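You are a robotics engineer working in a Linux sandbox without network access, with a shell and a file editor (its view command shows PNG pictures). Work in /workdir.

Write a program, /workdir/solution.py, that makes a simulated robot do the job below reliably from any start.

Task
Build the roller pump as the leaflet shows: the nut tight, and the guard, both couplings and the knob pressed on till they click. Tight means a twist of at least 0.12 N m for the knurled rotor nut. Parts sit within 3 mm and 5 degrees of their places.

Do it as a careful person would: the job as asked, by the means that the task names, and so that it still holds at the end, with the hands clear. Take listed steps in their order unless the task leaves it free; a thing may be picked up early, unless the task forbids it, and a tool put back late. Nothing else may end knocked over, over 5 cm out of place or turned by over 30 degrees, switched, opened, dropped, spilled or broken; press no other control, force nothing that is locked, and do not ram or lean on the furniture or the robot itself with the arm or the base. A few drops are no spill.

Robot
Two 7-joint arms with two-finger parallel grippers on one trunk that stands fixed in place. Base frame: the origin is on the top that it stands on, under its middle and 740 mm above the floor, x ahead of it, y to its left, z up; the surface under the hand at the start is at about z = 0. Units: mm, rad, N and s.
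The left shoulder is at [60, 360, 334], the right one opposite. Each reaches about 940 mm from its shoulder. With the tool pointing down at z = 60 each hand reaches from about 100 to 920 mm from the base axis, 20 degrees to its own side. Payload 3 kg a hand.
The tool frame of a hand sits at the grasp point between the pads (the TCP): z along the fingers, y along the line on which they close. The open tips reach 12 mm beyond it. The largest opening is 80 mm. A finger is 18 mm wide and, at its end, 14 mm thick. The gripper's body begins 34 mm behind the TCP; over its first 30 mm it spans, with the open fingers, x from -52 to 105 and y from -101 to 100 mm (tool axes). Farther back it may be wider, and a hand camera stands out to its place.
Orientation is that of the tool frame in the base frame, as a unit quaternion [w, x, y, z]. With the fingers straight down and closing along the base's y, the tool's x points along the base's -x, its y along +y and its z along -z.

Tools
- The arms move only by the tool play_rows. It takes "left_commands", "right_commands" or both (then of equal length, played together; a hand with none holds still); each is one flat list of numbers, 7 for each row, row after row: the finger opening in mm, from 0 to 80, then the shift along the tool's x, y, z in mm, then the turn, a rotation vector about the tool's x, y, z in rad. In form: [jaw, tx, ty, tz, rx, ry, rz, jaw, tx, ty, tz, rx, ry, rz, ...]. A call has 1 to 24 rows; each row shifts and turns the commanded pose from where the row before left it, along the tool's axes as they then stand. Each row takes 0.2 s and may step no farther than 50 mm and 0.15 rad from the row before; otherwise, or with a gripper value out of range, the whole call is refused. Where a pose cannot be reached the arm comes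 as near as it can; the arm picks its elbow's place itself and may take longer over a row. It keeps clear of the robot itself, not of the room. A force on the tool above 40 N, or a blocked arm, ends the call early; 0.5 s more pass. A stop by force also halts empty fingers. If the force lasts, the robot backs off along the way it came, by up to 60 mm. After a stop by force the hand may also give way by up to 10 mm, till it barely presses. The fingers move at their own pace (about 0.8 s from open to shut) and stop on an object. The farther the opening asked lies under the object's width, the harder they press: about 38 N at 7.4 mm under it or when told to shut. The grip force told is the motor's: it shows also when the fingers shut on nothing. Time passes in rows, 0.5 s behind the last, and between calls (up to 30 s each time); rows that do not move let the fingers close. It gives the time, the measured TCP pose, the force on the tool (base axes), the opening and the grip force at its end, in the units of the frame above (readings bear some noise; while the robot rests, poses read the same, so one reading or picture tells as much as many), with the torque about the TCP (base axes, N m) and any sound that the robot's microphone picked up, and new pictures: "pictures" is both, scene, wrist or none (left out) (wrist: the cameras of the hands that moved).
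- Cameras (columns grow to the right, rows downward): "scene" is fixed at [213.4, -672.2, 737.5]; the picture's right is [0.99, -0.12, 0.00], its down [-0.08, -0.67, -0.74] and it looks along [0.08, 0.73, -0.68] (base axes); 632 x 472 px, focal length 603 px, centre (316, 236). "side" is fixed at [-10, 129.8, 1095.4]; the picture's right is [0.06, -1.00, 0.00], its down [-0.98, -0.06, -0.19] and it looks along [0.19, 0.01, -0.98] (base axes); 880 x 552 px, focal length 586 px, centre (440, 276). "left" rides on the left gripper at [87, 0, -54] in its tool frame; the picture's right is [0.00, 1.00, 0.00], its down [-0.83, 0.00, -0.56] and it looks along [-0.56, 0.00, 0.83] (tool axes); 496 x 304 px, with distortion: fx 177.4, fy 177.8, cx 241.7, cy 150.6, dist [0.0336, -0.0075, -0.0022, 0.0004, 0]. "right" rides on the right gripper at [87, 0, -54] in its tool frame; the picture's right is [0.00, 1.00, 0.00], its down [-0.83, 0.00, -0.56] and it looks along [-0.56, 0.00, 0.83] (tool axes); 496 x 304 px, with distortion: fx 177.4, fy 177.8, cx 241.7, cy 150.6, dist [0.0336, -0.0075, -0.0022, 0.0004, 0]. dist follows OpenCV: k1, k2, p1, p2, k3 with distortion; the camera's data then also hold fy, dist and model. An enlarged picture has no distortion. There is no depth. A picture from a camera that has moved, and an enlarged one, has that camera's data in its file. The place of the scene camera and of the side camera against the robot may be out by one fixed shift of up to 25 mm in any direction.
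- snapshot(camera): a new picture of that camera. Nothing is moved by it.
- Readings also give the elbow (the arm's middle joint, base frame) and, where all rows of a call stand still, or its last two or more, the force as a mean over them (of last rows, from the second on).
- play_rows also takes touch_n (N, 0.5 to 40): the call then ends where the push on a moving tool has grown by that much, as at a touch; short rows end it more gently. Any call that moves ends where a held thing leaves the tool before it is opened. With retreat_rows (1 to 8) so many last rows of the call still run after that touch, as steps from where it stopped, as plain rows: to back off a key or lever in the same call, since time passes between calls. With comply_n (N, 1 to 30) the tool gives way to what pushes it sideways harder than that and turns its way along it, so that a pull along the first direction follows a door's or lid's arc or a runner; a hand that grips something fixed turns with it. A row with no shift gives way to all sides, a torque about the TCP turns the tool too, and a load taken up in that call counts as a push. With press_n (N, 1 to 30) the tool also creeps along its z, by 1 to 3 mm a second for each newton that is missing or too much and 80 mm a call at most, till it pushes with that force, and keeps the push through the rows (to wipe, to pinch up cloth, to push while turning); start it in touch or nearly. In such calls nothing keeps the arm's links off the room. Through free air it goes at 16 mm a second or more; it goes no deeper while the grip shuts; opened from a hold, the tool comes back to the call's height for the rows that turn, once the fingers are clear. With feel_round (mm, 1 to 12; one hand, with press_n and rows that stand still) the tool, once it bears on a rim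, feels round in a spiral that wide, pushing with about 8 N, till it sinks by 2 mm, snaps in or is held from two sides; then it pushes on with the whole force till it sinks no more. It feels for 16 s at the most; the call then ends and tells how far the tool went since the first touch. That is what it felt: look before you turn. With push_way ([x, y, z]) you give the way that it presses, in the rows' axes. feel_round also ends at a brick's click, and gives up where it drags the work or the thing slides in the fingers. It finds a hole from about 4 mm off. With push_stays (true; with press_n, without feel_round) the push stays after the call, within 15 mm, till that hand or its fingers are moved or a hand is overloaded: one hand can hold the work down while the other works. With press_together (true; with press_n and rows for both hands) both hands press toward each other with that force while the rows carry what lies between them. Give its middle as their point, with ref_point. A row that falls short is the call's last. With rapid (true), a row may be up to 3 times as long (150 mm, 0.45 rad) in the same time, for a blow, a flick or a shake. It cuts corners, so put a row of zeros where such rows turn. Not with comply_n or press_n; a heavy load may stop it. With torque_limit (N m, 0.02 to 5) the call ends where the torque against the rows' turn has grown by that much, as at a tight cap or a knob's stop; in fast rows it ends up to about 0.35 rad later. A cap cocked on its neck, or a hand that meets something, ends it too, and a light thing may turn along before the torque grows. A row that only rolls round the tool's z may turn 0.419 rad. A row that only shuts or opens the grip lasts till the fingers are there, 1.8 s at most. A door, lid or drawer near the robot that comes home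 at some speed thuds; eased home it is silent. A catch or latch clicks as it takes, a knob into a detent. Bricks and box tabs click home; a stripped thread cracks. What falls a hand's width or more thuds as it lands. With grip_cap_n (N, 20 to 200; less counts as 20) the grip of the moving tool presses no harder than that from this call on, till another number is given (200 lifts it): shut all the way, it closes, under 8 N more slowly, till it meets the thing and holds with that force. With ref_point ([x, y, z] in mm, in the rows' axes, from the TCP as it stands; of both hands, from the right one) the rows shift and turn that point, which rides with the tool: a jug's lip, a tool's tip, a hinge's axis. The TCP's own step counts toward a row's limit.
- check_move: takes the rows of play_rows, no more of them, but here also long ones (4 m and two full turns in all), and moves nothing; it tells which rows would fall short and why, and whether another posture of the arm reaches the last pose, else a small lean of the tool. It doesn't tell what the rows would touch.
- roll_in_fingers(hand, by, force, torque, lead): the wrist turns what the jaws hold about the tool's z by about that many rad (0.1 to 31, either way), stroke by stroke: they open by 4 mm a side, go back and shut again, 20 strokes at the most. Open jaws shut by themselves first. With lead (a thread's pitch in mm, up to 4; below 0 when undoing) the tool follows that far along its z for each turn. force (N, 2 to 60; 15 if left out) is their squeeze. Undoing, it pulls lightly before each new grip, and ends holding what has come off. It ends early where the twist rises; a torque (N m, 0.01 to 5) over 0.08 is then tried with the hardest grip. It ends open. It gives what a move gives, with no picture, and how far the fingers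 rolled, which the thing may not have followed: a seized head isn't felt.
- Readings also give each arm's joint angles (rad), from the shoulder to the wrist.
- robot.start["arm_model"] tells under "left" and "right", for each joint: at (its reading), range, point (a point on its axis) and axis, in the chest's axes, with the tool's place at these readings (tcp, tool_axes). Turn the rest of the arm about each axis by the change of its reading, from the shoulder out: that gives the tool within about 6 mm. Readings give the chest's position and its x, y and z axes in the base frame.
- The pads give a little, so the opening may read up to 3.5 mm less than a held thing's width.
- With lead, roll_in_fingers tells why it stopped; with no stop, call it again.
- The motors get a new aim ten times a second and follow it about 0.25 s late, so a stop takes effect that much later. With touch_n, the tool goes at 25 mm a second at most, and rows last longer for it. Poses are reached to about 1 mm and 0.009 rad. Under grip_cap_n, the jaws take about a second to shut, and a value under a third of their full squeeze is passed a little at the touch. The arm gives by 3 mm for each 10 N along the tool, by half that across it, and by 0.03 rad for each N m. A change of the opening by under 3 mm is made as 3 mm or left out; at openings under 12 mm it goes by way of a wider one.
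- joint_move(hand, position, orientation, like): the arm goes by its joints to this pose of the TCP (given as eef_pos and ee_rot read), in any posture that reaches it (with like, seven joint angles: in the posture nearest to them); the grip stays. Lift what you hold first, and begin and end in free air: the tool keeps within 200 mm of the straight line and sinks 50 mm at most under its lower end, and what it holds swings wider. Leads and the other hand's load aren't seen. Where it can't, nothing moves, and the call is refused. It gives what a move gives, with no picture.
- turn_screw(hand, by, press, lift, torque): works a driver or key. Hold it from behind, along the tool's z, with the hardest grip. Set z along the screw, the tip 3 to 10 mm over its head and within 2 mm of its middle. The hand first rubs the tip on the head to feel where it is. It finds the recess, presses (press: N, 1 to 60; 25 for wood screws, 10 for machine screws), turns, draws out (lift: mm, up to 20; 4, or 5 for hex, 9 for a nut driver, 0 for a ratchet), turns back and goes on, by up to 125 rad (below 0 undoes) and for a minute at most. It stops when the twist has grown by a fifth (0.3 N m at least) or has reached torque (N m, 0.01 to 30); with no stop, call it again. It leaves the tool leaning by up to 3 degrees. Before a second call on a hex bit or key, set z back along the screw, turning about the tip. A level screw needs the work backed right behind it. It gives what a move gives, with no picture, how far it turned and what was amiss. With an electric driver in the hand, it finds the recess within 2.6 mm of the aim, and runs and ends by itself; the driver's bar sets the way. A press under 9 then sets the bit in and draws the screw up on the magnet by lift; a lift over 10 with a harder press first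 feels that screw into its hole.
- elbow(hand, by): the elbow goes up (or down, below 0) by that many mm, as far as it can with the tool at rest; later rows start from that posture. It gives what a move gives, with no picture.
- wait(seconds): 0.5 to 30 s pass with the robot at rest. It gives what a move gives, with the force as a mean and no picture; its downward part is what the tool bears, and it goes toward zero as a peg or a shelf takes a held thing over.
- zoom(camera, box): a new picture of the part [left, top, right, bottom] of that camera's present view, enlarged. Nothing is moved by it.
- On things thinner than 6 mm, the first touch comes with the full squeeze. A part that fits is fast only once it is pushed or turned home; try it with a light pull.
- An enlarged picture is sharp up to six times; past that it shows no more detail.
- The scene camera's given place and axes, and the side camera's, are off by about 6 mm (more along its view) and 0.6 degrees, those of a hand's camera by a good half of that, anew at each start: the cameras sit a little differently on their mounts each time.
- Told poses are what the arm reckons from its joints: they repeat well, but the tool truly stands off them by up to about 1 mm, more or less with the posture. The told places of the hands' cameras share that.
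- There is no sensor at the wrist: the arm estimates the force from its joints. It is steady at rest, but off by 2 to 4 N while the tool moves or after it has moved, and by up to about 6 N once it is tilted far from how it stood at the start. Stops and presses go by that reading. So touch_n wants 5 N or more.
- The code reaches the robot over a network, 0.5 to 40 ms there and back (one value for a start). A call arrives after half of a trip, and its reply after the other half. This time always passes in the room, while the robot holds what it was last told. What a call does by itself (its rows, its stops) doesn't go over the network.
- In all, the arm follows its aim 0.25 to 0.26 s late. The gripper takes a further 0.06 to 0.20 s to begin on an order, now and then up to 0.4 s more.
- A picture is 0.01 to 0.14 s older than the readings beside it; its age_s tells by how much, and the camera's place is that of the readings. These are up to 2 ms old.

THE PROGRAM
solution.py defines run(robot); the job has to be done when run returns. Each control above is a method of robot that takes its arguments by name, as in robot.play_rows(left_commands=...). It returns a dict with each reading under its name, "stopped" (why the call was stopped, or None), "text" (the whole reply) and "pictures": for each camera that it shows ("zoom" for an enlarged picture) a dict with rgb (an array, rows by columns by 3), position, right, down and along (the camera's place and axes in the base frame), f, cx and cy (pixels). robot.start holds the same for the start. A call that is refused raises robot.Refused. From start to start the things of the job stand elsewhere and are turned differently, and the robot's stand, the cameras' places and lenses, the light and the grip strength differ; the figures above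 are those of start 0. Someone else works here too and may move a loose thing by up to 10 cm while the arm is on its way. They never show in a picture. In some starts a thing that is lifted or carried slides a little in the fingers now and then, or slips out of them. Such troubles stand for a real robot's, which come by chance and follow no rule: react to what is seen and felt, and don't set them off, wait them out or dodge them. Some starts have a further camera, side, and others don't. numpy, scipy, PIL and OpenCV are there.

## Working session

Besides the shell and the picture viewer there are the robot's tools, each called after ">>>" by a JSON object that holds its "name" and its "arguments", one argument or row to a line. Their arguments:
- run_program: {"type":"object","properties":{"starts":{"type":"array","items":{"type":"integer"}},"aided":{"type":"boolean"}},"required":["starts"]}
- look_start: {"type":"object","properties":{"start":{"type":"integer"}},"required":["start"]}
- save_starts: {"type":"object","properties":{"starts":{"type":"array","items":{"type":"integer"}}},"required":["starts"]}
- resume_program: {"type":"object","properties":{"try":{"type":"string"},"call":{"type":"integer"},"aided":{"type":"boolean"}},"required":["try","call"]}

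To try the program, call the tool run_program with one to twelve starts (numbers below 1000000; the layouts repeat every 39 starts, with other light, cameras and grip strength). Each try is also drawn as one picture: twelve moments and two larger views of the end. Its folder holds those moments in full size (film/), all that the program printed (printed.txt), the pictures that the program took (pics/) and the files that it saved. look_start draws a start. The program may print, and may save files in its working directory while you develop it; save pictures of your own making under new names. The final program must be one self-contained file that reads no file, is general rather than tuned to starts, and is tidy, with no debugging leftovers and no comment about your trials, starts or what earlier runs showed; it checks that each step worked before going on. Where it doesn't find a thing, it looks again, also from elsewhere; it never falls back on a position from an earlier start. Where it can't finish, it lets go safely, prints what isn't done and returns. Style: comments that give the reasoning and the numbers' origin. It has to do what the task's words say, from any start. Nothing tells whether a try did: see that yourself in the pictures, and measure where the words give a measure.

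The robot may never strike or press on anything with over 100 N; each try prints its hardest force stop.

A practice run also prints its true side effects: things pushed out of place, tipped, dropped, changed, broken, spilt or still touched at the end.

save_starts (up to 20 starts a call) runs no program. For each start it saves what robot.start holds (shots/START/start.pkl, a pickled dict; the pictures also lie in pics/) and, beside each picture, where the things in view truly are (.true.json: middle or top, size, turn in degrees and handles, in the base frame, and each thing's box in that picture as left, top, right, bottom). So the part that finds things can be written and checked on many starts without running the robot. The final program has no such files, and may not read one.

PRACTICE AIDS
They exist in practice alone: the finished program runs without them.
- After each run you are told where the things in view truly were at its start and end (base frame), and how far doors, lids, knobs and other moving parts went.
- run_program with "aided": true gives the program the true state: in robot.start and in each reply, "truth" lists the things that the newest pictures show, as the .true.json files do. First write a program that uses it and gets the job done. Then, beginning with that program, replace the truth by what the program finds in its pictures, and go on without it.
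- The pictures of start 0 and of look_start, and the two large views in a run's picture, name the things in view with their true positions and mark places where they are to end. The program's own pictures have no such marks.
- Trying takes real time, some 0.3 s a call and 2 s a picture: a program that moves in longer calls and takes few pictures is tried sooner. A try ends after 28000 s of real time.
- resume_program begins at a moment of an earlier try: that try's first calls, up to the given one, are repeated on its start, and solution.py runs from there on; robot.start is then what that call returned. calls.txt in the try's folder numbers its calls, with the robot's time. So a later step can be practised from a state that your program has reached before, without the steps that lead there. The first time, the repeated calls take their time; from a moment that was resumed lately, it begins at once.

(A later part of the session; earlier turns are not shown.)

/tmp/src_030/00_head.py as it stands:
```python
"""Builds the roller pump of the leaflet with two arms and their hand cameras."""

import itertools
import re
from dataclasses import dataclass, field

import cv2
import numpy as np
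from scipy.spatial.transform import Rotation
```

```bash
cd /workdir && for i in 0 1 2 3; do echo "== $i"; cat runs/032_start$i/log.txt | cut -c1-220 | head -80; done
```

```text
== 0
[289s v0] 0 pla(193,341) l w48 t0.85 g0.8 k0; out(304,-74) l w27R t-0.25 g3.2 k0; inl(140,176) r w17 t0.00 g0.0 k2
[363s v0] 4 rol(146,272) r w20 t1.00 g3.0 k154; inl(455,-26) l w30R t0.00 g3.0 k0
[699s v0] 8 nut(11,256) FAIL [[8.9, 8.9, 9.0], [5.2, 5.2, 5.3]]; gua(202,-531) r w36 t0.70 g0.7 k0; kno(40,-229) l w26 t-0.45 g0.5 k12; inl(321,-387) r w17 t0.55 g0.6 k0
[759s v0] 12 
[818s v0] 16 kno(302,-56) l w26 t-0.25 g0.2 k0; inl(191,-56) l w31R t0.85 g7.8 k0
[961s v0] 20 rol(95,197) r w20 t-0.25 g0.2 k0; pla(191,371) FAIL [[22.5, 22.5, 22.5], [9.0, 9.0, 9.1]]; inl(193,250) r w30R t0.00 g3.0 k8
[1045s v0] 24 rol(236,82) r w20 t-0.45 g3.7 k0; nut(194,330) r w24 t-0.45 g0.5 k0; inl(363,-379) r w17 t0.85 g0.8 k0 TIP
[1103s v0] 28 gua(296,-375) r w36 t0.55 g0.6 k0; inl(211,89) r w17 t-0.45 g0.5 k1
[1183s v0] 32 gua(272,-326) l w36 t-0.25 g0.2 k0; out(344,46) l w29R t-0.45 g3.5 k0; inl(469,-178) l w28R t0.00 g3.0 k0
[1239s v0] 36 
== 1
[4s v0]    swing refused left [250.63 -66.19 420.  ] it found no way there; nothing moved
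[74s v0] 1 kno(247,-335) l w26 t-0.25 g0.2 k0; inl(385,-18) l w17 t0.00 g0.0 k0
[261s v0] 5 gua(270,-345) l w36 t-0.25 g0.2 k0; kno(465,-372) r w26 t0.00 g0.0 k0; out(175,-362) r w31R t1.00 g6.0 k18; inl(398,-207) r w17 t0.00 g0.0 k0
[327s v0] 9 gua(175,-456) r w36 t0.85 g0.8 k0; kno(303,-531) r w26 t0.30 g0.3 k0; out(180,-271) l w30R t-0.25 g3.2 k0; inl(361,-331) r w17 t-0.45 g0.5 k0 TIP
[361s v0] 13 
[405s v0]    swing refused left [ 298.37 -135.61  420.  ] it found no way there; nothing moved
[410s v0] 17 out(401,-143) l w17 t-0.45 g0.5 k0
[481s v0] 21 rol(153,266) r w20 t-0.45 g0.5 k0
[518s v0]    swing refused left [ 360.92 -100.31  420.  ] it found no way there; nothing moved
[543s v0] 25 rol(391,-466) r w20 t0.00 g0.0 k0; gua(219,-437) r w36 t0.85 g0.8 k0; kno(345,-468) r w26 t0.30 g0.3 k0; inl(431,-163) l w17 t0.00 g0.0 k0
[602s v0] 29 kno(267,-427) r w26 t0.70 g0.7 k0; inl(294,16) l w17 t-0.45 g0.5 k0 TIP
[680s v0] 33 rol(196,344) r w20 t-0.45 g3.7 k33; rol(302,418) l w20 t0.55 g0.6 k0; out(260,-114) l w31R t0.00 g3.0 k0
[749s v0]    swing refused left [ 284.57 -142.02  420.  ] it found no way there; nothing moved
[797s v0] 37 out(210,-173) FAIL [[10.1, 10.6, 10.8], [15.0, 15.1, 15.1]]; inl(352,-404) r w17 t-0.45 g0.5 k0 TIP
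== 2
[19s v0]    swing refused left [236.03 -33.45 420.  ] it found no way there; nothing moved
[118s v0] 2 kno(327,-468) r w26 t0.30 g0.3 k0; inl(202,-272) r w17R t1.00 g8.0 k6
[163s v0] 6 rot(225,383) r w48 t-0.25 g1.2 k0
[225s v0] 10 rol(153,242) r w20 t-0.25 g0.2 k0; pla(189,416) l w48 t0.85 g0.8 k0; out(323,87) r w30R t-0.25 g3.2 k0
[259s v0] 14 inl(258,-222) r w24R t0.85 g3.9 k0
[271s v0]    swing refused left [250.59 -65.99 420.  ] it found no way there; nothing moved
[315s v0] 18 inl(469,-307) r w17 t-0.45 g0.5 k0 TIP
[348s v0]    swing refused left [ 305.15 -132.19  420.  ] it found no way there; nothing moved
[349s v0] 22 
[400s v0] 26 rol(212,348) r w20 t-0.25 g0.2 k0
[454s v0]    swing refused left [ 284.57 -141.92  420.  ] it found no way there; nothing moved
[473s v0]    swing refused left [252.7  -70.71 420.  ] it found no way there; nothing moved
[484s v0] 30 rol(328,-155) FAIL [[], []]; rol(242,-173) FAIL [[], []]; rol(185,311) r w20 t-0.45 g0.5 k0; gua(218,-266) l w36 t-0.25 g0.2 k25
[518s v0]    swing refused left [ 284.57 -141.92  420.  ] it found no way there; nothing moved
[523s v0]    swing refused left [ 284.57 -141.92  420.  ] it found no way there; nothing moved
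[538s v0] 34 out(351,-72) l w17 t0.00 g0.0 k0; inl(259,-277) r w17 t0.70 g0.7 k0
[589s v0] 38 rol(369,-103) FAIL [[], []]; rol(112,207) r w20 t-0.25 g0.2 k0
== 3
[66s v0] 3 gua(247,-422) r w36 t0.70 g0.7 k0; inl(343,15) r w31R t0.70 g3.7 k0
[100s v0]    swing refused left [335.15 112.72 420.  ] it found no way there; nothing moved
[108s v0] 7 inl(461,95) l w17 t0.00 g0.0 k0
[166s v0] 11 
[263s v0] 15 pla(152,240) r w48 t0.85 g0.8 k0; gua(289,-368) r w36 t0.55 g0.6 k0; out(107,2) r w31R t0.00 g3.0 k4; inl(232,-198) l w31R t-0.25 g3.2 k0
[354s v0] 19 rol(26,207) r w20 t-0.45 g0.5 k36; pla(192,282) r w58R t-0.25 g3.2 k14; inl(406,91) l w29R t0.00 g3.0 k0
[435s v0] 23 rol(94,200) r w20 t-0.25 g0.2 k1; gua(210,-314) l w36 t-0.25 g0.2 k0; out(245,-149) l w31R t0.55 g3.5 k0
[478s v0] 27 inl(328,-102) l w31R t-0.45 g6.7 k0
[553s v0] 31 rol(153,238) r w20 t-0.25 g0.2 k0; inl(446,117) l w17 t-0.45 g0.5 k0
[583s v0]    swing refused left [ 278.39 -127.58  420.  ] it found no way there; nothing moved
[584s v0]    swing refused left [ 284.77 -141.82  420.  ] it found no way there; nothing moved
[586s v0] 35 
```

```bash
cd /workdir && wc -l src/*.py dev/*.py && cat src/00_head.py src/10_geometry.py src/20_shapes.py src/30_parts.py
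```

```text
    12 src/00_head.py
    86 src/10_geometry.py
   159 src/20_shapes.py
    92 src/30_parts.py
   163 src/40_views.py
   164 src/50_finding.py
   220 src/60_arm.py
    80 src/70_planning.py
   203 src/80_bench.py
   108 src/85_grips.py
   231 src/87_handling.py
   181 src/90_fitting.py
    59 src/95_job.py
    19 dev/ba1.py
    27 dev/ba2.py
    25 dev/ba3.py
    74 dev/base.py
    31 dev/build.py
    39 dev/colstat.py
    49 dev/dump.py
    95 dev/fitdev.py
     1 dev/layouts.py
    42 dev/lib.py
    17 dev/mk_layouts.py
    30 dev/mock.py
    16 dev/mont.py
    25 dev/offline.py
    14 dev/overview.py
    17 dev/resume.py
    20 dev/shape.py
    23 dev/t_find.py
    17 dev/t_hold.py
    23 dev/x_hard.py
    21 dev/x_models.py
    17 dev/x_models2.py
    31 dev/x_plans.py
    21 dev/x_reach.py
    16 dev/x_survey.py
    24 dev/x_under.py
  2492 total
"""Builds the roller pump of the leaflet with two arms and their hand cameras."""

import contextlib
import itertools
import re
from dataclasses import dataclass

import cv2
import numpy as np
from scipy.spatial.transform import Rotation


# ---------------------------------------------------------------------------------------------
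# Poses: 4 x 4 matrices, lengths in mm
# ---------------------------------------------------------------------------------------------

UP = np.array([0.0, 0.0, 1.0])


def pose(position=(0, 0, 0), axes=None):
    matrix = np.eye(4)
    matrix[:3, 3] = position
    if axes is not None:
        matrix[:3, :3] = axes
    return matrix


def shift(x=0.0, y=0.0, z=0.0):
    return pose((x, y, z))


def turn(x=0.0, y=0.0, z=0.0):
    """A pure turn, given as a rotation vector."""
    return pose(axes=cv2.Rodrigues(np.array([x, y, z], float))[0])


def inverse(matrix):
    return pose(-matrix[:3, :3].T @ matrix[:3, 3], matrix[:3, :3].T)


def apply(matrix, points):
    return np.asarray(points, float) @ matrix[:3, :3].T + matrix[:3, 3]


def apply_each(matrices, points):
    """The points in each of the poses: an array of poses by points by 3."""
    matrices = np.asarray(matrices)
    return points @ matrices[:, :3, :3].transpose(0, 2, 1) + matrices[:, None, :3, 3]


def rotation_vector(matrix):
    return Rotation.from_matrix(matrix[:3, :3]).as_rotvec()


def heading(matrix):
    """The direction of a pose's x axis, seen from above."""
    return np.arctan2(matrix[1, 0], matrix[0, 0])


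def lean(matrix):
    """How far a pose's z axis is from pointing up."""
    return np.arccos(np.clip(matrix[2, 2], -1, 1))


def wrap(angle, period=2 * np.pi):
    return (angle + period / 2) % period - period / 2


def upright(x, y, z=0.0, yaw=0.0):
    return shift(x, y, z) @ turn(z=yaw)


def moved(matrix, step):
    """The pose after a step (shift, rotation vector) along its own axes."""
    return matrix @ shift(*step[:3]) @ turn(*step[3:])


def between(start, path, step, swing):
    """Poses from the start through the path, at most so many mm and rad apart."""
    poses = [start]
    for goal in path:
        here = poses[-1]
        way, angle = goal[:3, 3] - here[:3, 3], rotation_vector(inverse(here) @ goal)
        count = int(max(norm(way) / step, norm(angle) / swing) - 1e-6) + 1
        poses += [shift(*way * k / count) @ here @ turn(*angle * k / count)
                  for k in range(1, count + 1)]
    return poses


def norm(vector):
    return np.linalg.norm(vector, axis=-1)



def grid(low, high, spacing, height):
    """Level points from corner to corner, as an array of rows (y) by columns (x) by 3."""
    x, y = np.meshgrid(*(np.arange(a, b + 1e-6, spacing) for a, b in zip(low, high)))
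    return np.dstack([x, y, np.full(x.shape, float(height))])
# ---------------------------------------------------------------------------------------------
# Shapes: every solid is a profile swept round a point (a turned part) or round a rectangle
# ---------------------------------------------------------------------------------------------

SKIN = 0.7  # how far under its surface the points lie that stand for a solid


class Solid:
    """A profile of (distance from the core, height) corners, swept round the core rectangle.

    The profile runs anticlockwise: out along the bottom, up the outside, in along the top and,
    if it is hollow, down the bore. `lines` are the corners that show as a line even where
    they are not on the outline. A solid that isn't `drawn` only hides what is behind it.
    """

    def __init__(self, profile, at=(0, 0), core=(0, 0), lines=(), drawn=True, opaque=True):
        self.profile = np.array(profile, float)
        self.at, self.core = np.array(at, float), np.array(core, float)
        self.lines, self.drawn, self.opaque = lines, drawn, opaque
        step = np.roll(self.profile, -1, 0) - self.profile
        self.normals = np.stack([step[:, 1], -step[:, 0]], 1) / norm(step)[:, None]
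        self.bore, self.radius = self.profile[:, 0].min() or -np.inf, self.profile[:, 0].max()
        self.low, self.high = self.profile[:, 1].min(), self.profile[:, 1].max()
        # The section as a 0.1 mm grid, worn down by 0.2 mm so that no edge hides itself.
        cells = np.round((self.profile - [0, self.low]) * 10 + 4).astype(np.int32)
        cells[cells[:, 0] == 4, 0] = 0
        self.section = np.zeros(cells.max(0)[::-1] + 5, np.uint8)
        cv2.fillPoly(self.section, [cells], 1)
        self.section = cv2.erode(self.section, np.ones((5, 5), np.uint8)).astype(bool)

    def outward(self, points):
        """Level distance of points from the core."""
        return norm(np.maximum(np.abs(points[..., :2] - self.at) - self.core, 0))

    def distance(self, points):
        """Distance of points from the solid, taken as a plain tube; 0 or less inside."""
        outward = self.outward(points)
        beside = np.maximum(outward - self.radius, self.bore - outward)
        over = np.maximum(points[..., 2] - self.high, self.low - points[..., 2])
        outside = np.hypot(np.maximum(beside, 0), np.maximum(over, 0))
        return outside + np.minimum(np.maximum(beside, over), 0)

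    def hides(self, points, eye):
        """Which of the points lie behind this solid, seen from the eye."""
        ray = eye - points
        ray[np.abs(ray) < 1e-9] = 1e-9
        low = np.append(self.at - self.core - self.radius, self.low)
        high = np.append(self.at + self.core + self.radius, self.high)
        first, second = (low - points) / ray, (high - points) / ray
        enter = np.maximum(np.minimum(first, second).max(1), 0)
        leave = np.minimum(np.maximum(first, second).min(1), 1)
        hidden = enter < leave
        if hidden.any():
            along = np.linspace(enter[hidden], leave[hidden], 40).T[..., None]
            probes = points[hidden, None] + along * ray[hidden, None]
            rows = np.clip((probes[..., 2] - self.low) * 10 + 4.5, 0, len(self.section) - 1)
            columns = np.minimum(self.outward(probes) * 10 + 4.5, self.section.shape[1] - 1)
            hidden[hidden] = self.section[rows.astype(int), columns.astype(int)].any(1)
        return hidden

    def rim(self, distance, spacing):
        """Points and outward directions round the core, at that distance from it."""
        count = max(2 if self.core.any() else 3, int(distance * np.pi / 2 / spacing + 0.5))
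        angle = (np.arange(4 * count) + 0.5) * np.pi / 2 / count
        out = [np.stack([np.cos(angle), np.sin(angle)], 1)]
        feet = [np.sign(out[0]) * self.core]
        for axis in (0, 1):
            count = int(2 * self.core[axis] / spacing)
            for side in (-1, 1):
                foot, way = np.zeros((count, 2)), np.zeros((count, 2))
                foot[:, axis] = ((np.arange(count) + 0.5) * 2 / max(count, 1) - 1) * self.core[axis]
                foot[:, 1 - axis], way[:, 1 - axis] = side * self.core[1 - axis], side
                feet.append(foot)
                out.append(way)
        out = np.vstack(out)
        return self.at + np.vstack(feet) + distance * out, out

    def filling(self):
        """Points just under the solid's outside, which show how far its patch should reach."""
        spacing = max(3.0, (self.radius + self.core.max()) / 8)
        level = self.rim(self.radius - SKIN, spacing)[0]
        heights = np.linspace(self.low + SKIN, self.high - SKIN, 3)
        return np.vstack([np.column_stack([level, np.full(len(level), z)]) for z in heights])

    def edges(self, eye, spacing):
        """Points and tangents of the lines that the eye would see, if nothing were in the way."""
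        def facing(points, out, normal):
            ray = eye - points
            return normal[0] * (ray[:, :2] * out).sum(1) + normal[1] * ray[:, 2] > 0

        found = []
        angle = (np.arange(120) + 0.5) * np.pi / 60
        around = np.stack([np.cos(angle), np.sin(angle)], 1)
        feet = self.at + np.sign(around) * self.core
        for i, (distance, height) in enumerate(self.profile):
            before, after = self.normals[i - 1], self.normals[i]
            if distance > 0:
                level, out = self.rim(distance, spacing)
                points = np.column_stack([level, np.full(len(level), height)])
                one, other = facing(points, out, before), facing(points, out, after)
                convex = before[0] * after[1] - before[1] * after[0] > 0
                keep = one | other if i in self.lines else (one != other) & convex
                tangents = np.column_stack([-out[:, 1], out[:, 0], np.zeros(len(out))])
                found.append((points[keep], tangents[keep], i, out[keep]))  #DEV found.append((points[keep], tangents[keep]))
            end = self.profile[(i + 1) % len(self.profile)]
            count = int((end[1] - height) / spacing)
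            if after[0] > 0 and count > 0:
                starts = np.column_stack([feet + distance * around, np.full(120, height)])
                ends = np.column_stack([feet + end[0] * around, np.full(120, end[1])])
                seen = facing(starts, around, after)
                for k in np.flatnonzero(seen != np.roll(seen, 1)):
                    way = ends[k] - starts[k]
                    points = starts[k] + np.outer((np.arange(count) + 0.5) / count, way)
                    found.append((points, np.tile(way / norm(way), (count, 1)), i + 0.5, np.tile(around[k], (count, 1))))  #DEV found.append((points, np.tile(way / norm(way), (count, 1))))
        return found


def post(radius, low, high, bevel=0.0, **options):
    """A solid cylinder, or with `core` a box, with a bevel round its top."""
    top = [(radius, high - bevel), (radius - bevel, high)] if bevel else [(radius, high)]
    return Solid([(0, low), (radius, low), *top, (0, high)], **options)


def block(half_x, half_y, low, high, corner=0.5, **options):
    return post(corner, low, high, core=(half_x - corner, half_y - corner), **options)


def tube(inner, outer, low, high, **options):
    return Solid([(inner, low), (outer, low), (outer, high), (inner, high)], **options)


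def mark(radius, height, **options):
    """A line on a level face: the rim of a hole or of a patch of colour."""
    profile = [(0, height - 0.2), (radius - 0.2, height - 0.2), (radius, height), (0, height)]
    return Solid(profile, lines=(2,), opaque=False, **options)


def hidden_by(scene, points, eye):
    """Which of the points (base frame) a scene, a list of (solids, pose), hides from the eye."""
    hidden = np.zeros(len(points), bool)
    for solids, place in scene:
        back = inverse(place)
        local, local_eye = apply(back, points), apply(back, eye)
        for solid in solids:
            if solid.opaque:
                hidden |= solid.hides(local, local_eye)
    return hidden




def gap(scene, points):
    """Distance of each point (base frame) from the nearest solid of a scene."""
    nearest = np.full(points.shape[:-1], np.inf)
    for solids, place in scene:
        local = apply(inverse(place), points)
        for solid in solids:
            nearest = np.minimum(nearest, solid.distance(local))
    return nearest

# ---------------------------------------------------------------------------------------------
# The pump. Sizes are the parts' own, in mm; each frame lies in the middle of the part's foot.
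# ---------------------------------------------------------------------------------------------

PINS = [(17, 17), (-17, 17), (-17, -17), (17, -17)]
PORTS = {"inlet coupling": (61.2, -15.5), "outlet coupling": (61.2, 15.5)}
KNOB_SHAFT = (94.0, -36.0)
DECK = 46.0  # height of the base's top; the base's frame lies on it, x towards the lugs

RING = Solid([(38.4, 0), (42, 0), (42, 4.4), (41.4, 5), (39, 5), (38.4, 4.4)])
LUGS = [block(7.8, 2.3, 0, 6, corner=1, at=(62, side * 29.05)) for side in (-1, 1)]
SHAFT = [block(3.9, 3.9, 0, 25), post(3, 25, 48.2, bevel=1.2)]
BOX = [block(90, 56, -DECK, 0, corner=3, at=(22, 0), drawn=False),
       block(114, 14, -DECK, 10 - DECK, at=(22, 0), drawn=False)]  # and its two bolted tabs
DIAL = [post(5.8, 0, 2.2, bevel=0.4, at=KNOB_SHAFT), post(3, 2.2, 13.5, bevel=1.2, at=KNOB_SHAFT)]
BASE = [RING, *LUGS, *SHAFT, *DIAL, *BOX]

ROTOR = [block(24, 24, 0, 8, corner=7, lines=(2,)), block(6.9, 6.9, 8, 26.6, lines=(2,)),
         *(post(2.9, 8, 32.7, bevel=1.2, at=pin) for pin in PINS)]
ROLLER = [Solid([(3.2, 0), (9.5, 0), (10, 0.5), (10, 17.5), (9.5, 18), (4.3, 18), (3.2, 16.9)],
                lines=(3, 4, 5, 6))]
PLATE = [block(24, 24, 0, 8, corner=7, lines=(2,)),
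         *(mark(3.65, 8, at=at) for at in [(0, 0), *PINS])]
NUT = [Solid([(0, 0), (7, 0), (7, 3.7), (12.05, 3.7), (12.05, 14), (0, 14)], lines=(4,)),
       mark(3.4, 14)]
CASSETTE = [tube(42.9, 48, 0, 39.5, lines=(2, 3)),
            block(13.8, 25.9, 0, 39, corner=1, at=(60, 0), lines=(2,)),
            *(post(10, 39, 40.4, at=port, lines=(2,)) for port in PORTS.values()),
            *(post(4, 40.4, 48.8, bevel=1.2, at=port) for port in PORTS.values())]
# The guard is clear; only a band round its rim and a ring round its handle show.
GUARD = [post(48, 0, 7.4, drawn=False, opaque=False), tube(45.8, 48, 5.7, 7.4),
         post(18, 7.4, 23.4, drawn=False, opaque=False), tube(16.5, 18, 21.7, 22.7)]
KNOB = [post(13.1, 0, 17.4, bevel=1.4), mark(10, 17.5)]
COUPLING = [post(8.45, 0, 13, lines=(1, 2)),
            Solid([(0, 13), (2.9, 13), (2.9, 18), (4, 18), (2.9, 23), (4, 23), (2.8, 29), (0, 29)],
                  lines=(3, 5, 6))]


@dataclass(eq=False)
class Kind:
    """What is known of a part before it is seen."""
    name: str
    solids: list
    colour: str
    band: tuple  # inner and outer radius and height of the patch of that colour, seen from above
    period: float  # the turn about its z after which it looks the same; 0 if it is round
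    leans: tuple = (0,)  # how far it is tipped in each way that it can rest, the usual one first
    tinted: int = 2  # how many of its solids, from the first on, have the colour

    def __post_init__(self):
        self.height = max(solid.high for solid in self.solids)
        self.radius = max(norm(solid.at) + norm(solid.core) + solid.radius for solid in self.solids)
        self.cloud = np.vstack([solid.filling() for solid in self.solids[:self.tinted]])
        self.hull = np.vstack([solid.filling() for solid in self.solids
                               if solid.high - solid.low > SKIN])
        self.rests = [self.resting(turn(y=angle)) for angle in self.leans]

    def resting(self, turned):
        """The part's pose if, so turned, it lies on the table with its middle over the origin."""
        x, y, _ = apply(turned, (0, 0, self.cloud[:, 2].mean()))
        return shift(-x, -y, SKIN - apply(turned, self.hull)[:, 2].min()) @ turned


@dataclass(eq=False)
class Thing:
    """A part where it was seen, with the share of its outline that the picture bore out."""
    kind: Kind
    place: np.ndarray
    score: float = 1.0

    @property
    def middle(self):
        return apply(self.place, [0, 0, self.kind.height / 2])

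    @property
    def lying(self):
        return 0.5 < lean(self.place) < 2.6


QUARTER, HALF, WHOLE = np.pi / 2, np.pi, 2 * np.pi
base = Kind("pump base", BASE, "dark", (38, 43, 3), WHOLE, tinted=3)
# On its side, the rotor rests on an edge of its plate and on the tips of two pins.
rotor = Kind("rotor", ROTOR, "orange", (0, 24, 7), QUARTER, (0, QUARTER + 0.17, HALF))
roller = Kind("roller", ROLLER, "grey", (0, 11, 14), 0, (0, QUARTER), tinted=1)
plate = Kind("plate", PLATE, "yellow", (0, 24, 6), QUARTER, (0, QUARTER), tinted=1)
nut = Kind("nut", NUT, "dark", (0, 12, 10), 0, (0, QUARTER, HALF), tinted=1)
cassette = Kind("cassette", CASSETTE, "teal", (38, 52, 30), WHOLE)
guard = Kind("guard", GUARD, "grey", (0, 47, 8), 0, tinted=1)
knob = Kind("knob", KNOB, "grey", (0, 13, 12), 0, (0, QUARTER, HALF), tinted=1)
inlet = Kind("inlet coupling", COUPLING, "blue", (0, 10, 9), 0, (QUARTER, 0))
outlet = Kind("outlet coupling", COUPLING, "red", (0, 10, 9), 0, (QUARTER, 0))
```

```bash
cd /workdir && cat src/40_views.py src/50_finding.py
```

```text
# ---------------------------------------------------------------------------------------------
# Pictures, and fitting a shape's edges to them
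# ---------------------------------------------------------------------------------------------

class View:
    """An enlarged (so undistorted) picture of a hand camera, with the tool's pose at the time."""

    def __init__(self, picture, tool, camera, scene=()):
        self.rgb, self.tool, self.camera, self.scene = picture["rgb"], tool, camera, list(scene)
        self.focal = picture["f"]
        self.centre = np.array([picture["cx"], picture["cy"]]) - 0.5  # to pixel indices
        self.size = np.array(self.rgb.shape[1::-1])
        lab = cv2.cvtColor(self.rgb.astype(np.float32) / 255, cv2.COLOR_RGB2Lab)
        # Colour counts for more than brightness, since shadows change only the latter.
        self.lab = cv2.GaussianBlur(lab * np.float32([1, 1.5, 1.5]), (0, 0), 0.8)

    @property
    def pose(self):
        return self.tool @ self.camera.mount

    @property
    def eye(self):
        return self.pose[:3, 3]

    def depth(self, points):
        return apply(inverse(self.pose), points)[..., 2]

    def project(self, points):
        local = apply(inverse(self.pose), points)
        return local[..., :2] / np.maximum(local[..., 2:], 1) * self.focal + self.centre

    def on_level(self, pixels, height):
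        """Where the rays of these pixels meet the level plane at that height."""
        slopes = (np.asarray(pixels, float) - self.centre) / self.focal
        rays = np.concatenate([slopes, np.ones_like(slopes[..., :1])], -1) @ self.pose[:3, :3].T
        return self.eye + rays * (height - self.eye[2]) / np.minimum(rays[..., 2:], -1e-3)

    def holds(self, pixels, margin=3):
        return ((pixels > margin) & (pixels < self.size - 1 - margin)).all(-1)

    def sample(self, image, pixels):
        pixels = pixels.astype(np.float32)
        return cv2.remap(image, pixels[..., 0], pixels[..., 1], cv2.INTER_LINEAR,
                         borderMode=cv2.BORDER_REPLICATE)

    def edges(self, solids, place, scene=()):
        """Points (base frame) on the shape's visible lines, and their normals in the picture."""
        eye = apply(inverse(place), self.eye)
        spacing = 5 * max(self.depth(place[:3, 3]), 60) / self.focal  # a point every 5 pixels
        lines = [line for solid in solids if solid.drawn for line in solid.edges(eye, spacing)]
        points = apply(place, np.vstack([line[0] for line in lines]))
        tangents = np.vstack([line[1] for line in lines]) @ place[:3, :3].T
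        keep = self.holds(self.project(points))
        keep[keep] = ~hidden_by([(solids, place), *scene, *self.scene], points[keep], self.eye)
        points, tangents = points[keep], tangents[keep]
        along = self.project(points + 0.1 * tangents) - self.project(points)
        along /= norm(along)[:, None] + 1e-9
        return points, np.column_stack([-along[:, 1], along[:, 0]])

    def nearest_edges(self, points, normals, reach):
        """How far along each normal the best edge within reach (pixels) lies, and its contrast."""
        offsets = np.arange(-reach - 1, reach + 1.01, 0.5)
        line = self.project(points)[:, None] + offsets[:, None] * normals[:, None]
        aside = 1.5 * normals[:, None, ::-1] * [1, -1]
        colours = sum(self.sample(self.lab, line + k * aside) for k in (-1, 0, 1)) / 3
        contrast = norm(colours[:, 2:] - colours[:, :-2])
        left, middle, right = contrast[:, :-2], contrast[:, 1:-1], contrast[:, 2:]
        offsets = offsets[2:-2]
        merit = np.sqrt(middle) * np.exp(-0.8 * (offsets / reach) ** 2)
        merit[(middle < left) | (middle <= right)] = 0
        best = np.arange(len(points)), merit.argmax(1)
        bend = np.minimum(left[best] - 2 * middle[best] + right[best], -1e-6)
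        fine = np.clip(0.25 * (left[best] - right[best]) / bend, -0.5, 0.5)
        return offsets[best[1]] + fine, np.where(merit[best] > 0, middle[best], 0)


def support(solids, place, views, scene=()):
    """The share of the shape's visible lines that have an edge in the pictures, 0 to 1."""
    hits = []
    for view in views:
        points, normals = view.edges(solids, place, scene)
        if len(points):
            offsets, contrast = view.nearest_edges(points, normals, 3)
            found = (view.project(points) + offsets[:, None] * normals)[None]
            along = normals[:, ::-1] * [0.5, -0.5]
            crossing = norm(view.sample(view.lab, found + along) - view.sample(view.lab, found - along))
            # Grain and wood give contrasts up to about 1. A true edge lies within 1.5 pixels,
            # and the colour changes across it rather than along it.
            hits.append(np.clip(contrast - 0.8 - 1.5 * crossing[0], 0, 1)
                        * np.clip(2 - np.abs(offsets), 0, 1))
    return float(np.concatenate(hits).mean()) if sum(map(len, hits)) > 12 else 0.0


def best_of(solids, place, changes, view, blur, scene=()):
    """The pose after that one of the changes (base frame) which lays most lines on edges.

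    An edge counts if it lies within `blur` (mm) of the line.
    """
    points, normals = view.edges(solids, place, scene)
    if len(points) < 5:
        return place
    pixels = view.project(apply_each(changes, points))
    across = normals * max(0.75, blur * view.focal / view.depth(place[:3, 3]))
    contrast = norm(view.sample(view.lab, pixels + across) - view.sample(view.lab, pixels - across))
    return changes[np.sqrt(np.minimum(contrast, 15)).mean(1).argmax()] @ place


def slide(solids, place, view, reach, scene=()):
    """The pose, shifted level by up to `reach`, that suits the picture best."""
    for span in (reach, reach / 4):
        shifts = [shift(*way) for way in grid([-span] * 2, [span] * 2, span / 8, 0).reshape(-1, 3)]
        place = best_of(solids, place, shifts, view, span / 12, scene)
    return place


def fit(solids, place, views, freedom, reach, scene=(), about=None, mount_freedom=(0,) * 6):
    """Move a shape till its lines lie on the pictures' edges; returns its pose.

    `freedom` is how far (mm, rad) it may be off along and about its own axes, or those of the
    pose `about`; `reach` (mm) is how far edges are looked for at first. With `mount_freedom`,
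    the mount of the views' camera is adjusted too.
    """
    frame = place if about is None else about
    within = inverse(frame) @ place
    spread = np.array([*freedom, *mount_freedom], float)
    free = spread > 0
    total = np.zeros(12)
    for share in (1, 0.8, 0.6, 0.4, 0.25, 0.15, 0, 0):
        rows, misses, weights, scales = [], [], [], []
        for view in views:
            points, normals = view.edges(solids, place, scene)
            if len(points) < 5:
                continue
            seen = apply(inverse(view.pose), points)
            pixels = max(2.5, share * reach * view.focal / seen[:, 2].mean())
            offsets, contrast = view.nearest_edges(points, normals, pixels)
            # How each point moves along its normal as it moves in the camera's frame.
            slope = np.column_stack([normals, -(normals * seen[:, :2]).sum(1) / seen[:, 2]])
            slope *= view.focal / seen[:, 2:]
            own = slope @ view.pose[:3, :3].T @ frame[:3, :3]
            rows.append(np.hstack([own, np.cross(apply(inverse(frame), points), own),
                                   -slope, -np.cross(seen, slope)]))
            misses.append(offsets)
            weights.append(np.clip(contrast / 3, 0, 1) ** 2)
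            scales.append(np.full(len(points), pixels))
        if not rows:
            break
        rows = np.vstack(rows)[:, free]
        misses, weights, scales = map(np.concatenate, (misses, weights, scales))
        step = np.zeros(12)
        # Neighbouring points share their errors, so each counts a tenth against the prior.
        for tolerance in (0.8, 0.5, 0.35, 0.3, 0.3):
            left = (misses - rows @ step[free]) / (tolerance * scales)
            weighted = rows.T * (0.1 * weights / (1 + left ** 2) ** 2)
            step[free] = np.linalg.solve(weighted @ rows + np.diag(spread[free] ** -2),
                                         weighted @ misses - total[free] / spread[free] ** 2)
        total += step
        frame = moved(frame, step[:6])
        place = frame @ within
        views[0].camera.mount = moved(views[0].camera.mount, step[6:])
    return place



# ---------------------------------------------------------------------------------------------
# Finding things: patches of colour say where to look, the outline says what is there
# ---------------------------------------------------------------------------------------------

WORK_AREA = np.array([[-40.0, -640.0], [660.0, 640.0]])  # what lies beyond is out of reach

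# Hue (degrees), its tolerance and least strength, in log colour ratios against the table's wood.
# Taking them against the wood cancels the camera's colour cast and exposure.
HUES = {"red": (5, 22, 0.25), "orange": (-42, 24, 0.25), "yellow": (-90, 22, 0.25),
        "teal": (168, 26, 0.22), "blue": (120, 22, 0.42)}


def shows(view, points, scene=()):
    """Which of the points lie in the picture, with nothing known in front of them."""
    seen = view.holds(view.project(points)) & (view.depth(points) > 20)
    seen[seen] = ~hidden_by([*scene, *view.scene], points[seen], view.eye)
    return seen


def colours(view, scene=()):
    """For each colour name, a picture that is 1 where the view has that colour."""
    red, green, blue = cv2.split(np.log(cv2.GaussianBlur(np.float32(view.rgb), (0, 0), 0.8) + 8))
    tones = np.dstack([green, red - green, blue - green])
    table = grid(*WORK_AREA, 12, 0).reshape(-1, 3)
    table = table[shows(view, table, scene)]
    wood = view.sample(tones, view.project(table)[None])[0] if len(table) > 9 else tones[::9, ::9]
    light, warm, cool = cv2.split(tones - np.median(wood.reshape(-1, 3), 0))
    hue, strength = np.degrees(np.arctan2(cool, warm)), np.hypot(warm, cool)
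    masks = {name: (np.abs(wrap(hue - middle, 360)) < tolerance) & (strength > least)
             for name, (middle, tolerance, least) in HUES.items()}
    masks["dark"] = (light < -0.5) & (strength < 0.42) & (cool > -0.03)
    # Wood is warm, so whatever has no colour of its own looks bluish beside it.
    masks["grey"] = masks["dark"] | (np.abs(hue - 115) < 35) & (strength > 0.065) & (strength < 0.42)
    masks["not wood"] = masks["dark"] | (strength > 0.09)
    return {name: np.float32(mask) for name, mask in masks.items()}


def patches(view, mask, band, level):
    """Middles of the patches in a mask that fill the band and stand free of their surroundings."""
    inner, outer, height = band
    corners = view.on_level(view.size * [[0, 0], [0, 1], [1, 0], [1, 1]], level + height)[:, :2]
    low, high = np.maximum(corners.min(0), WORK_AREA[0]), np.minimum(corners.max(0), WORK_AREA[1])
    if (high - low < 4).any():
        return []
    points = grid(low, high, 2, level + height)
    pixels = view.project(points)
    flat = view.sample(mask, pixels) * view.holds(pixels)
    distance = norm(grid([-outer - 9] * 2, [outer + 9] * 2, 2, 0))
    inside = (distance >= inner) & (distance <= outer)
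    beside = (distance <= outer + 9) & ((distance < inner - 3) | (distance > outer + 3))
    merit = cv2.filter2D(flat, -1, np.float32(inside / inside.sum() - beside / beside.sum()))
    merit = cv2.GaussianBlur(merit, (0, 0), 1)
    peaks = (merit > 0.15) & (merit == cv2.dilate(merit, np.ones((int(outer) | 1,) * 2)))
    return points[peaks][np.argsort(-merit[peaks])] - height * UP


def filled(view, mask, kind, places):
    """For each pose of the part, the share of it that falls on the mask."""
    pixels = view.project(apply_each(places, kind.cloud))
    return (view.sample(mask, pixels) * view.holds(pixels)).mean(1)


def settle(kind, place, view, reach, scene=()):
    """Fit a part that may slide and turn on the level face it rests on; returns a Thing."""
    place = slide(kind.solids, place, view, reach, scene)
    pivot = shift(*apply(place, [0, 0, kind.height / 2]))
    turns = kind.period or Thing(kind, place).lying
    freedom = 3, 3, 0, 0, 0, 0.15 if turns else 0
    reach = 2 + kind.radius / 25 if turns else 0.6
    place = fit(kind.solids, place, [view], freedom, reach, scene, about=pivot)
    return Thing(kind, place, support(kind.solids, place, [view], scene))


def recognise(kind, view, masks, spot, scene=()):
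    """The part of this kind that best explains the patch at the spot, or None."""
    # Blurred by a millimetre, a patch is filled best by a pose that is centred on it.
    mask, found = cv2.GaussianBlur(masks[kind.colour], (0, 0), view.focal / view.depth(spot)), []
    for rest in kind.rests:
        period = WHOLE if Thing(kind, rest).lying else kind.period
        yaws = np.arange(0, period, 0.1) if period else [0]
        slack = max(4, kind.radius / 8)
        spots = (spot + grid([-slack] * 2, [slack] * 2, slack / 3, 0)).reshape(-1, 3)
        places = np.array([turn(z=yaw) @ rest for yaw in yaws])[:, None].repeat(len(spots), 1)
        places[..., :3, 3] += spots
        places = places.reshape(-1, 4, 4)
        shares = filled(view, mask, kind, places)
        if shares.max() > 0.2:
            thing = settle(kind, places[shares.argmax()], view, slack, scene)
            thing.score *= 0.7 + 0.3 * view.holds(view.project(apply(thing.place, kind.cloud))).mean()
            thing.score *= 1 if rest is kind.rests[0] else 0.8  # in doubt, it rests as usual
            found.append(thing)
    return max(found, key=lambda thing: thing.score, default=None)


def sightings(kinds, views, scene=(), level=0.0):
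    """All parts of these kinds that the views may show on a level face, some of them doubtful.

    Big parts come first, so that their ports and pins aren't taken for small parts.
    """
    masks, scene, found = [colours(view, scene) for view in views], list(scene), []
    for kind in sorted(kinds, key=lambda kind: -kind.radius):
        seen = []
        for view, mask in zip(views, masks):
            spots = np.reshape(patches(view, mask[kind.colour], kind.band, level), (-1, 3))
            hidden = hidden_by([*scene, *view.scene], spots + kind.band[2] * UP, view.eye)
            seen += [recognise(kind, view, mask, spot, scene) for spot in spots[~hidden][:10]]
        seen = distinct(thing for thing in seen
                        if thing and thing.score > 0.4 and gap(scene, thing.middle) > 6)
        if kind.radius > 30 and seen and seen[0].score > 0.6:
            seen = seen[:1]  # there is only one of each of the big parts
            scene.append((kind.solids, seen[0].place))
        found += seen
    return distinct(found)


def distinct(things):
    """The best of those sightings that would stand in each other's place."""
    kept = []
    for thing in sorted(things, key=lambda thing: -thing.score):
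        if all(norm(thing.middle - other.middle) > 15 for other in kept):
            kept.append(thing)
    return kept


# A leaflet is an A3 sheet that leans back by 138 mm over its height of 265 mm. Its frame lies in
# the middle of its lower edge, with x up the face and z out of it. It slides at a touch too light
# to be felt, so its solid is 6 mm too big all round, which is how well it is located.
LEAFLET = [block(155, 216, -90, 6, at=(150, 0))]
LEAFLET_LEAN = turn(y=-np.arctan2(265, 138))


def find_leaflets(views):
    """Poses of the leaflets: 420 mm of lower edge, with paper behind it and wood before it."""
    across = np.arange(-200, 201, 20)
    paper = apply(LEAFLET_LEAN, [(x, y, 0) for x in (5, 14) for y in across])
    front = [(x, y, 0) for x in (-14, -5) for y in across]
    ends = apply(LEAFLET_LEAN, [(x, side * y, 0) for x in (4, 9) for y in (220, 235, 250)
                                for side in (-1, 1)])
    points = grid((250, -1200), (800, 1200), 4, 0)
    votes = np.zeros(points.shape[:2], np.float32)
    for view in views:
        seen = shows(view, points.reshape(-1, 3)).reshape(votes.shape)
        votes += (2 * view.sample(colours(view)["not wood"], view.project(points)) - 1) * seen
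    votes = np.clip(votes, -1, 1)
    merits, yaws = [], np.arange(-0.3, 0.31, 0.03)
    for yaw in yaws:
        kernel = np.zeros((141, 141), np.float32)
        for probes, weight in ((paper, 0.5), (front, -0.35), (ends, -0.15)):
            cells = np.round(apply(turn(z=yaw), probes) / 4).astype(int) + 70
            np.add.at(kernel, (cells[:, 1], cells[:, 0]), weight / len(cells))
        merits.append(cv2.filter2D(votes, -1, kernel, borderType=cv2.BORDER_CONSTANT))
    merits, found = np.array(merits) * (np.abs(points[..., 0] - 490) < 120), []
    while merits.max() > 0.45:
        k, row, column = np.unravel_index(merits.argmax(), merits.shape)
        found.append(upright(*points[row, column], yaws[k]) @ LEAFLET_LEAN)
        merits[:, max(row - 90, 0):row + 90] = 0
    return found


# What stands of the robot itself on the table: the camera mast, and each arm's foot and column.
FOOT = [block(80, 80, 0, 15, at=(-80, 0)), block(22, 95, 0, 15, corner=15), post(76, 0, 400)]
ROBOT = [([post(58, 0, 110), post(30, 110, 700)], pose()),
         (FOOT, shift(60, 360)), (FOOT, shift(60, -360))]
```

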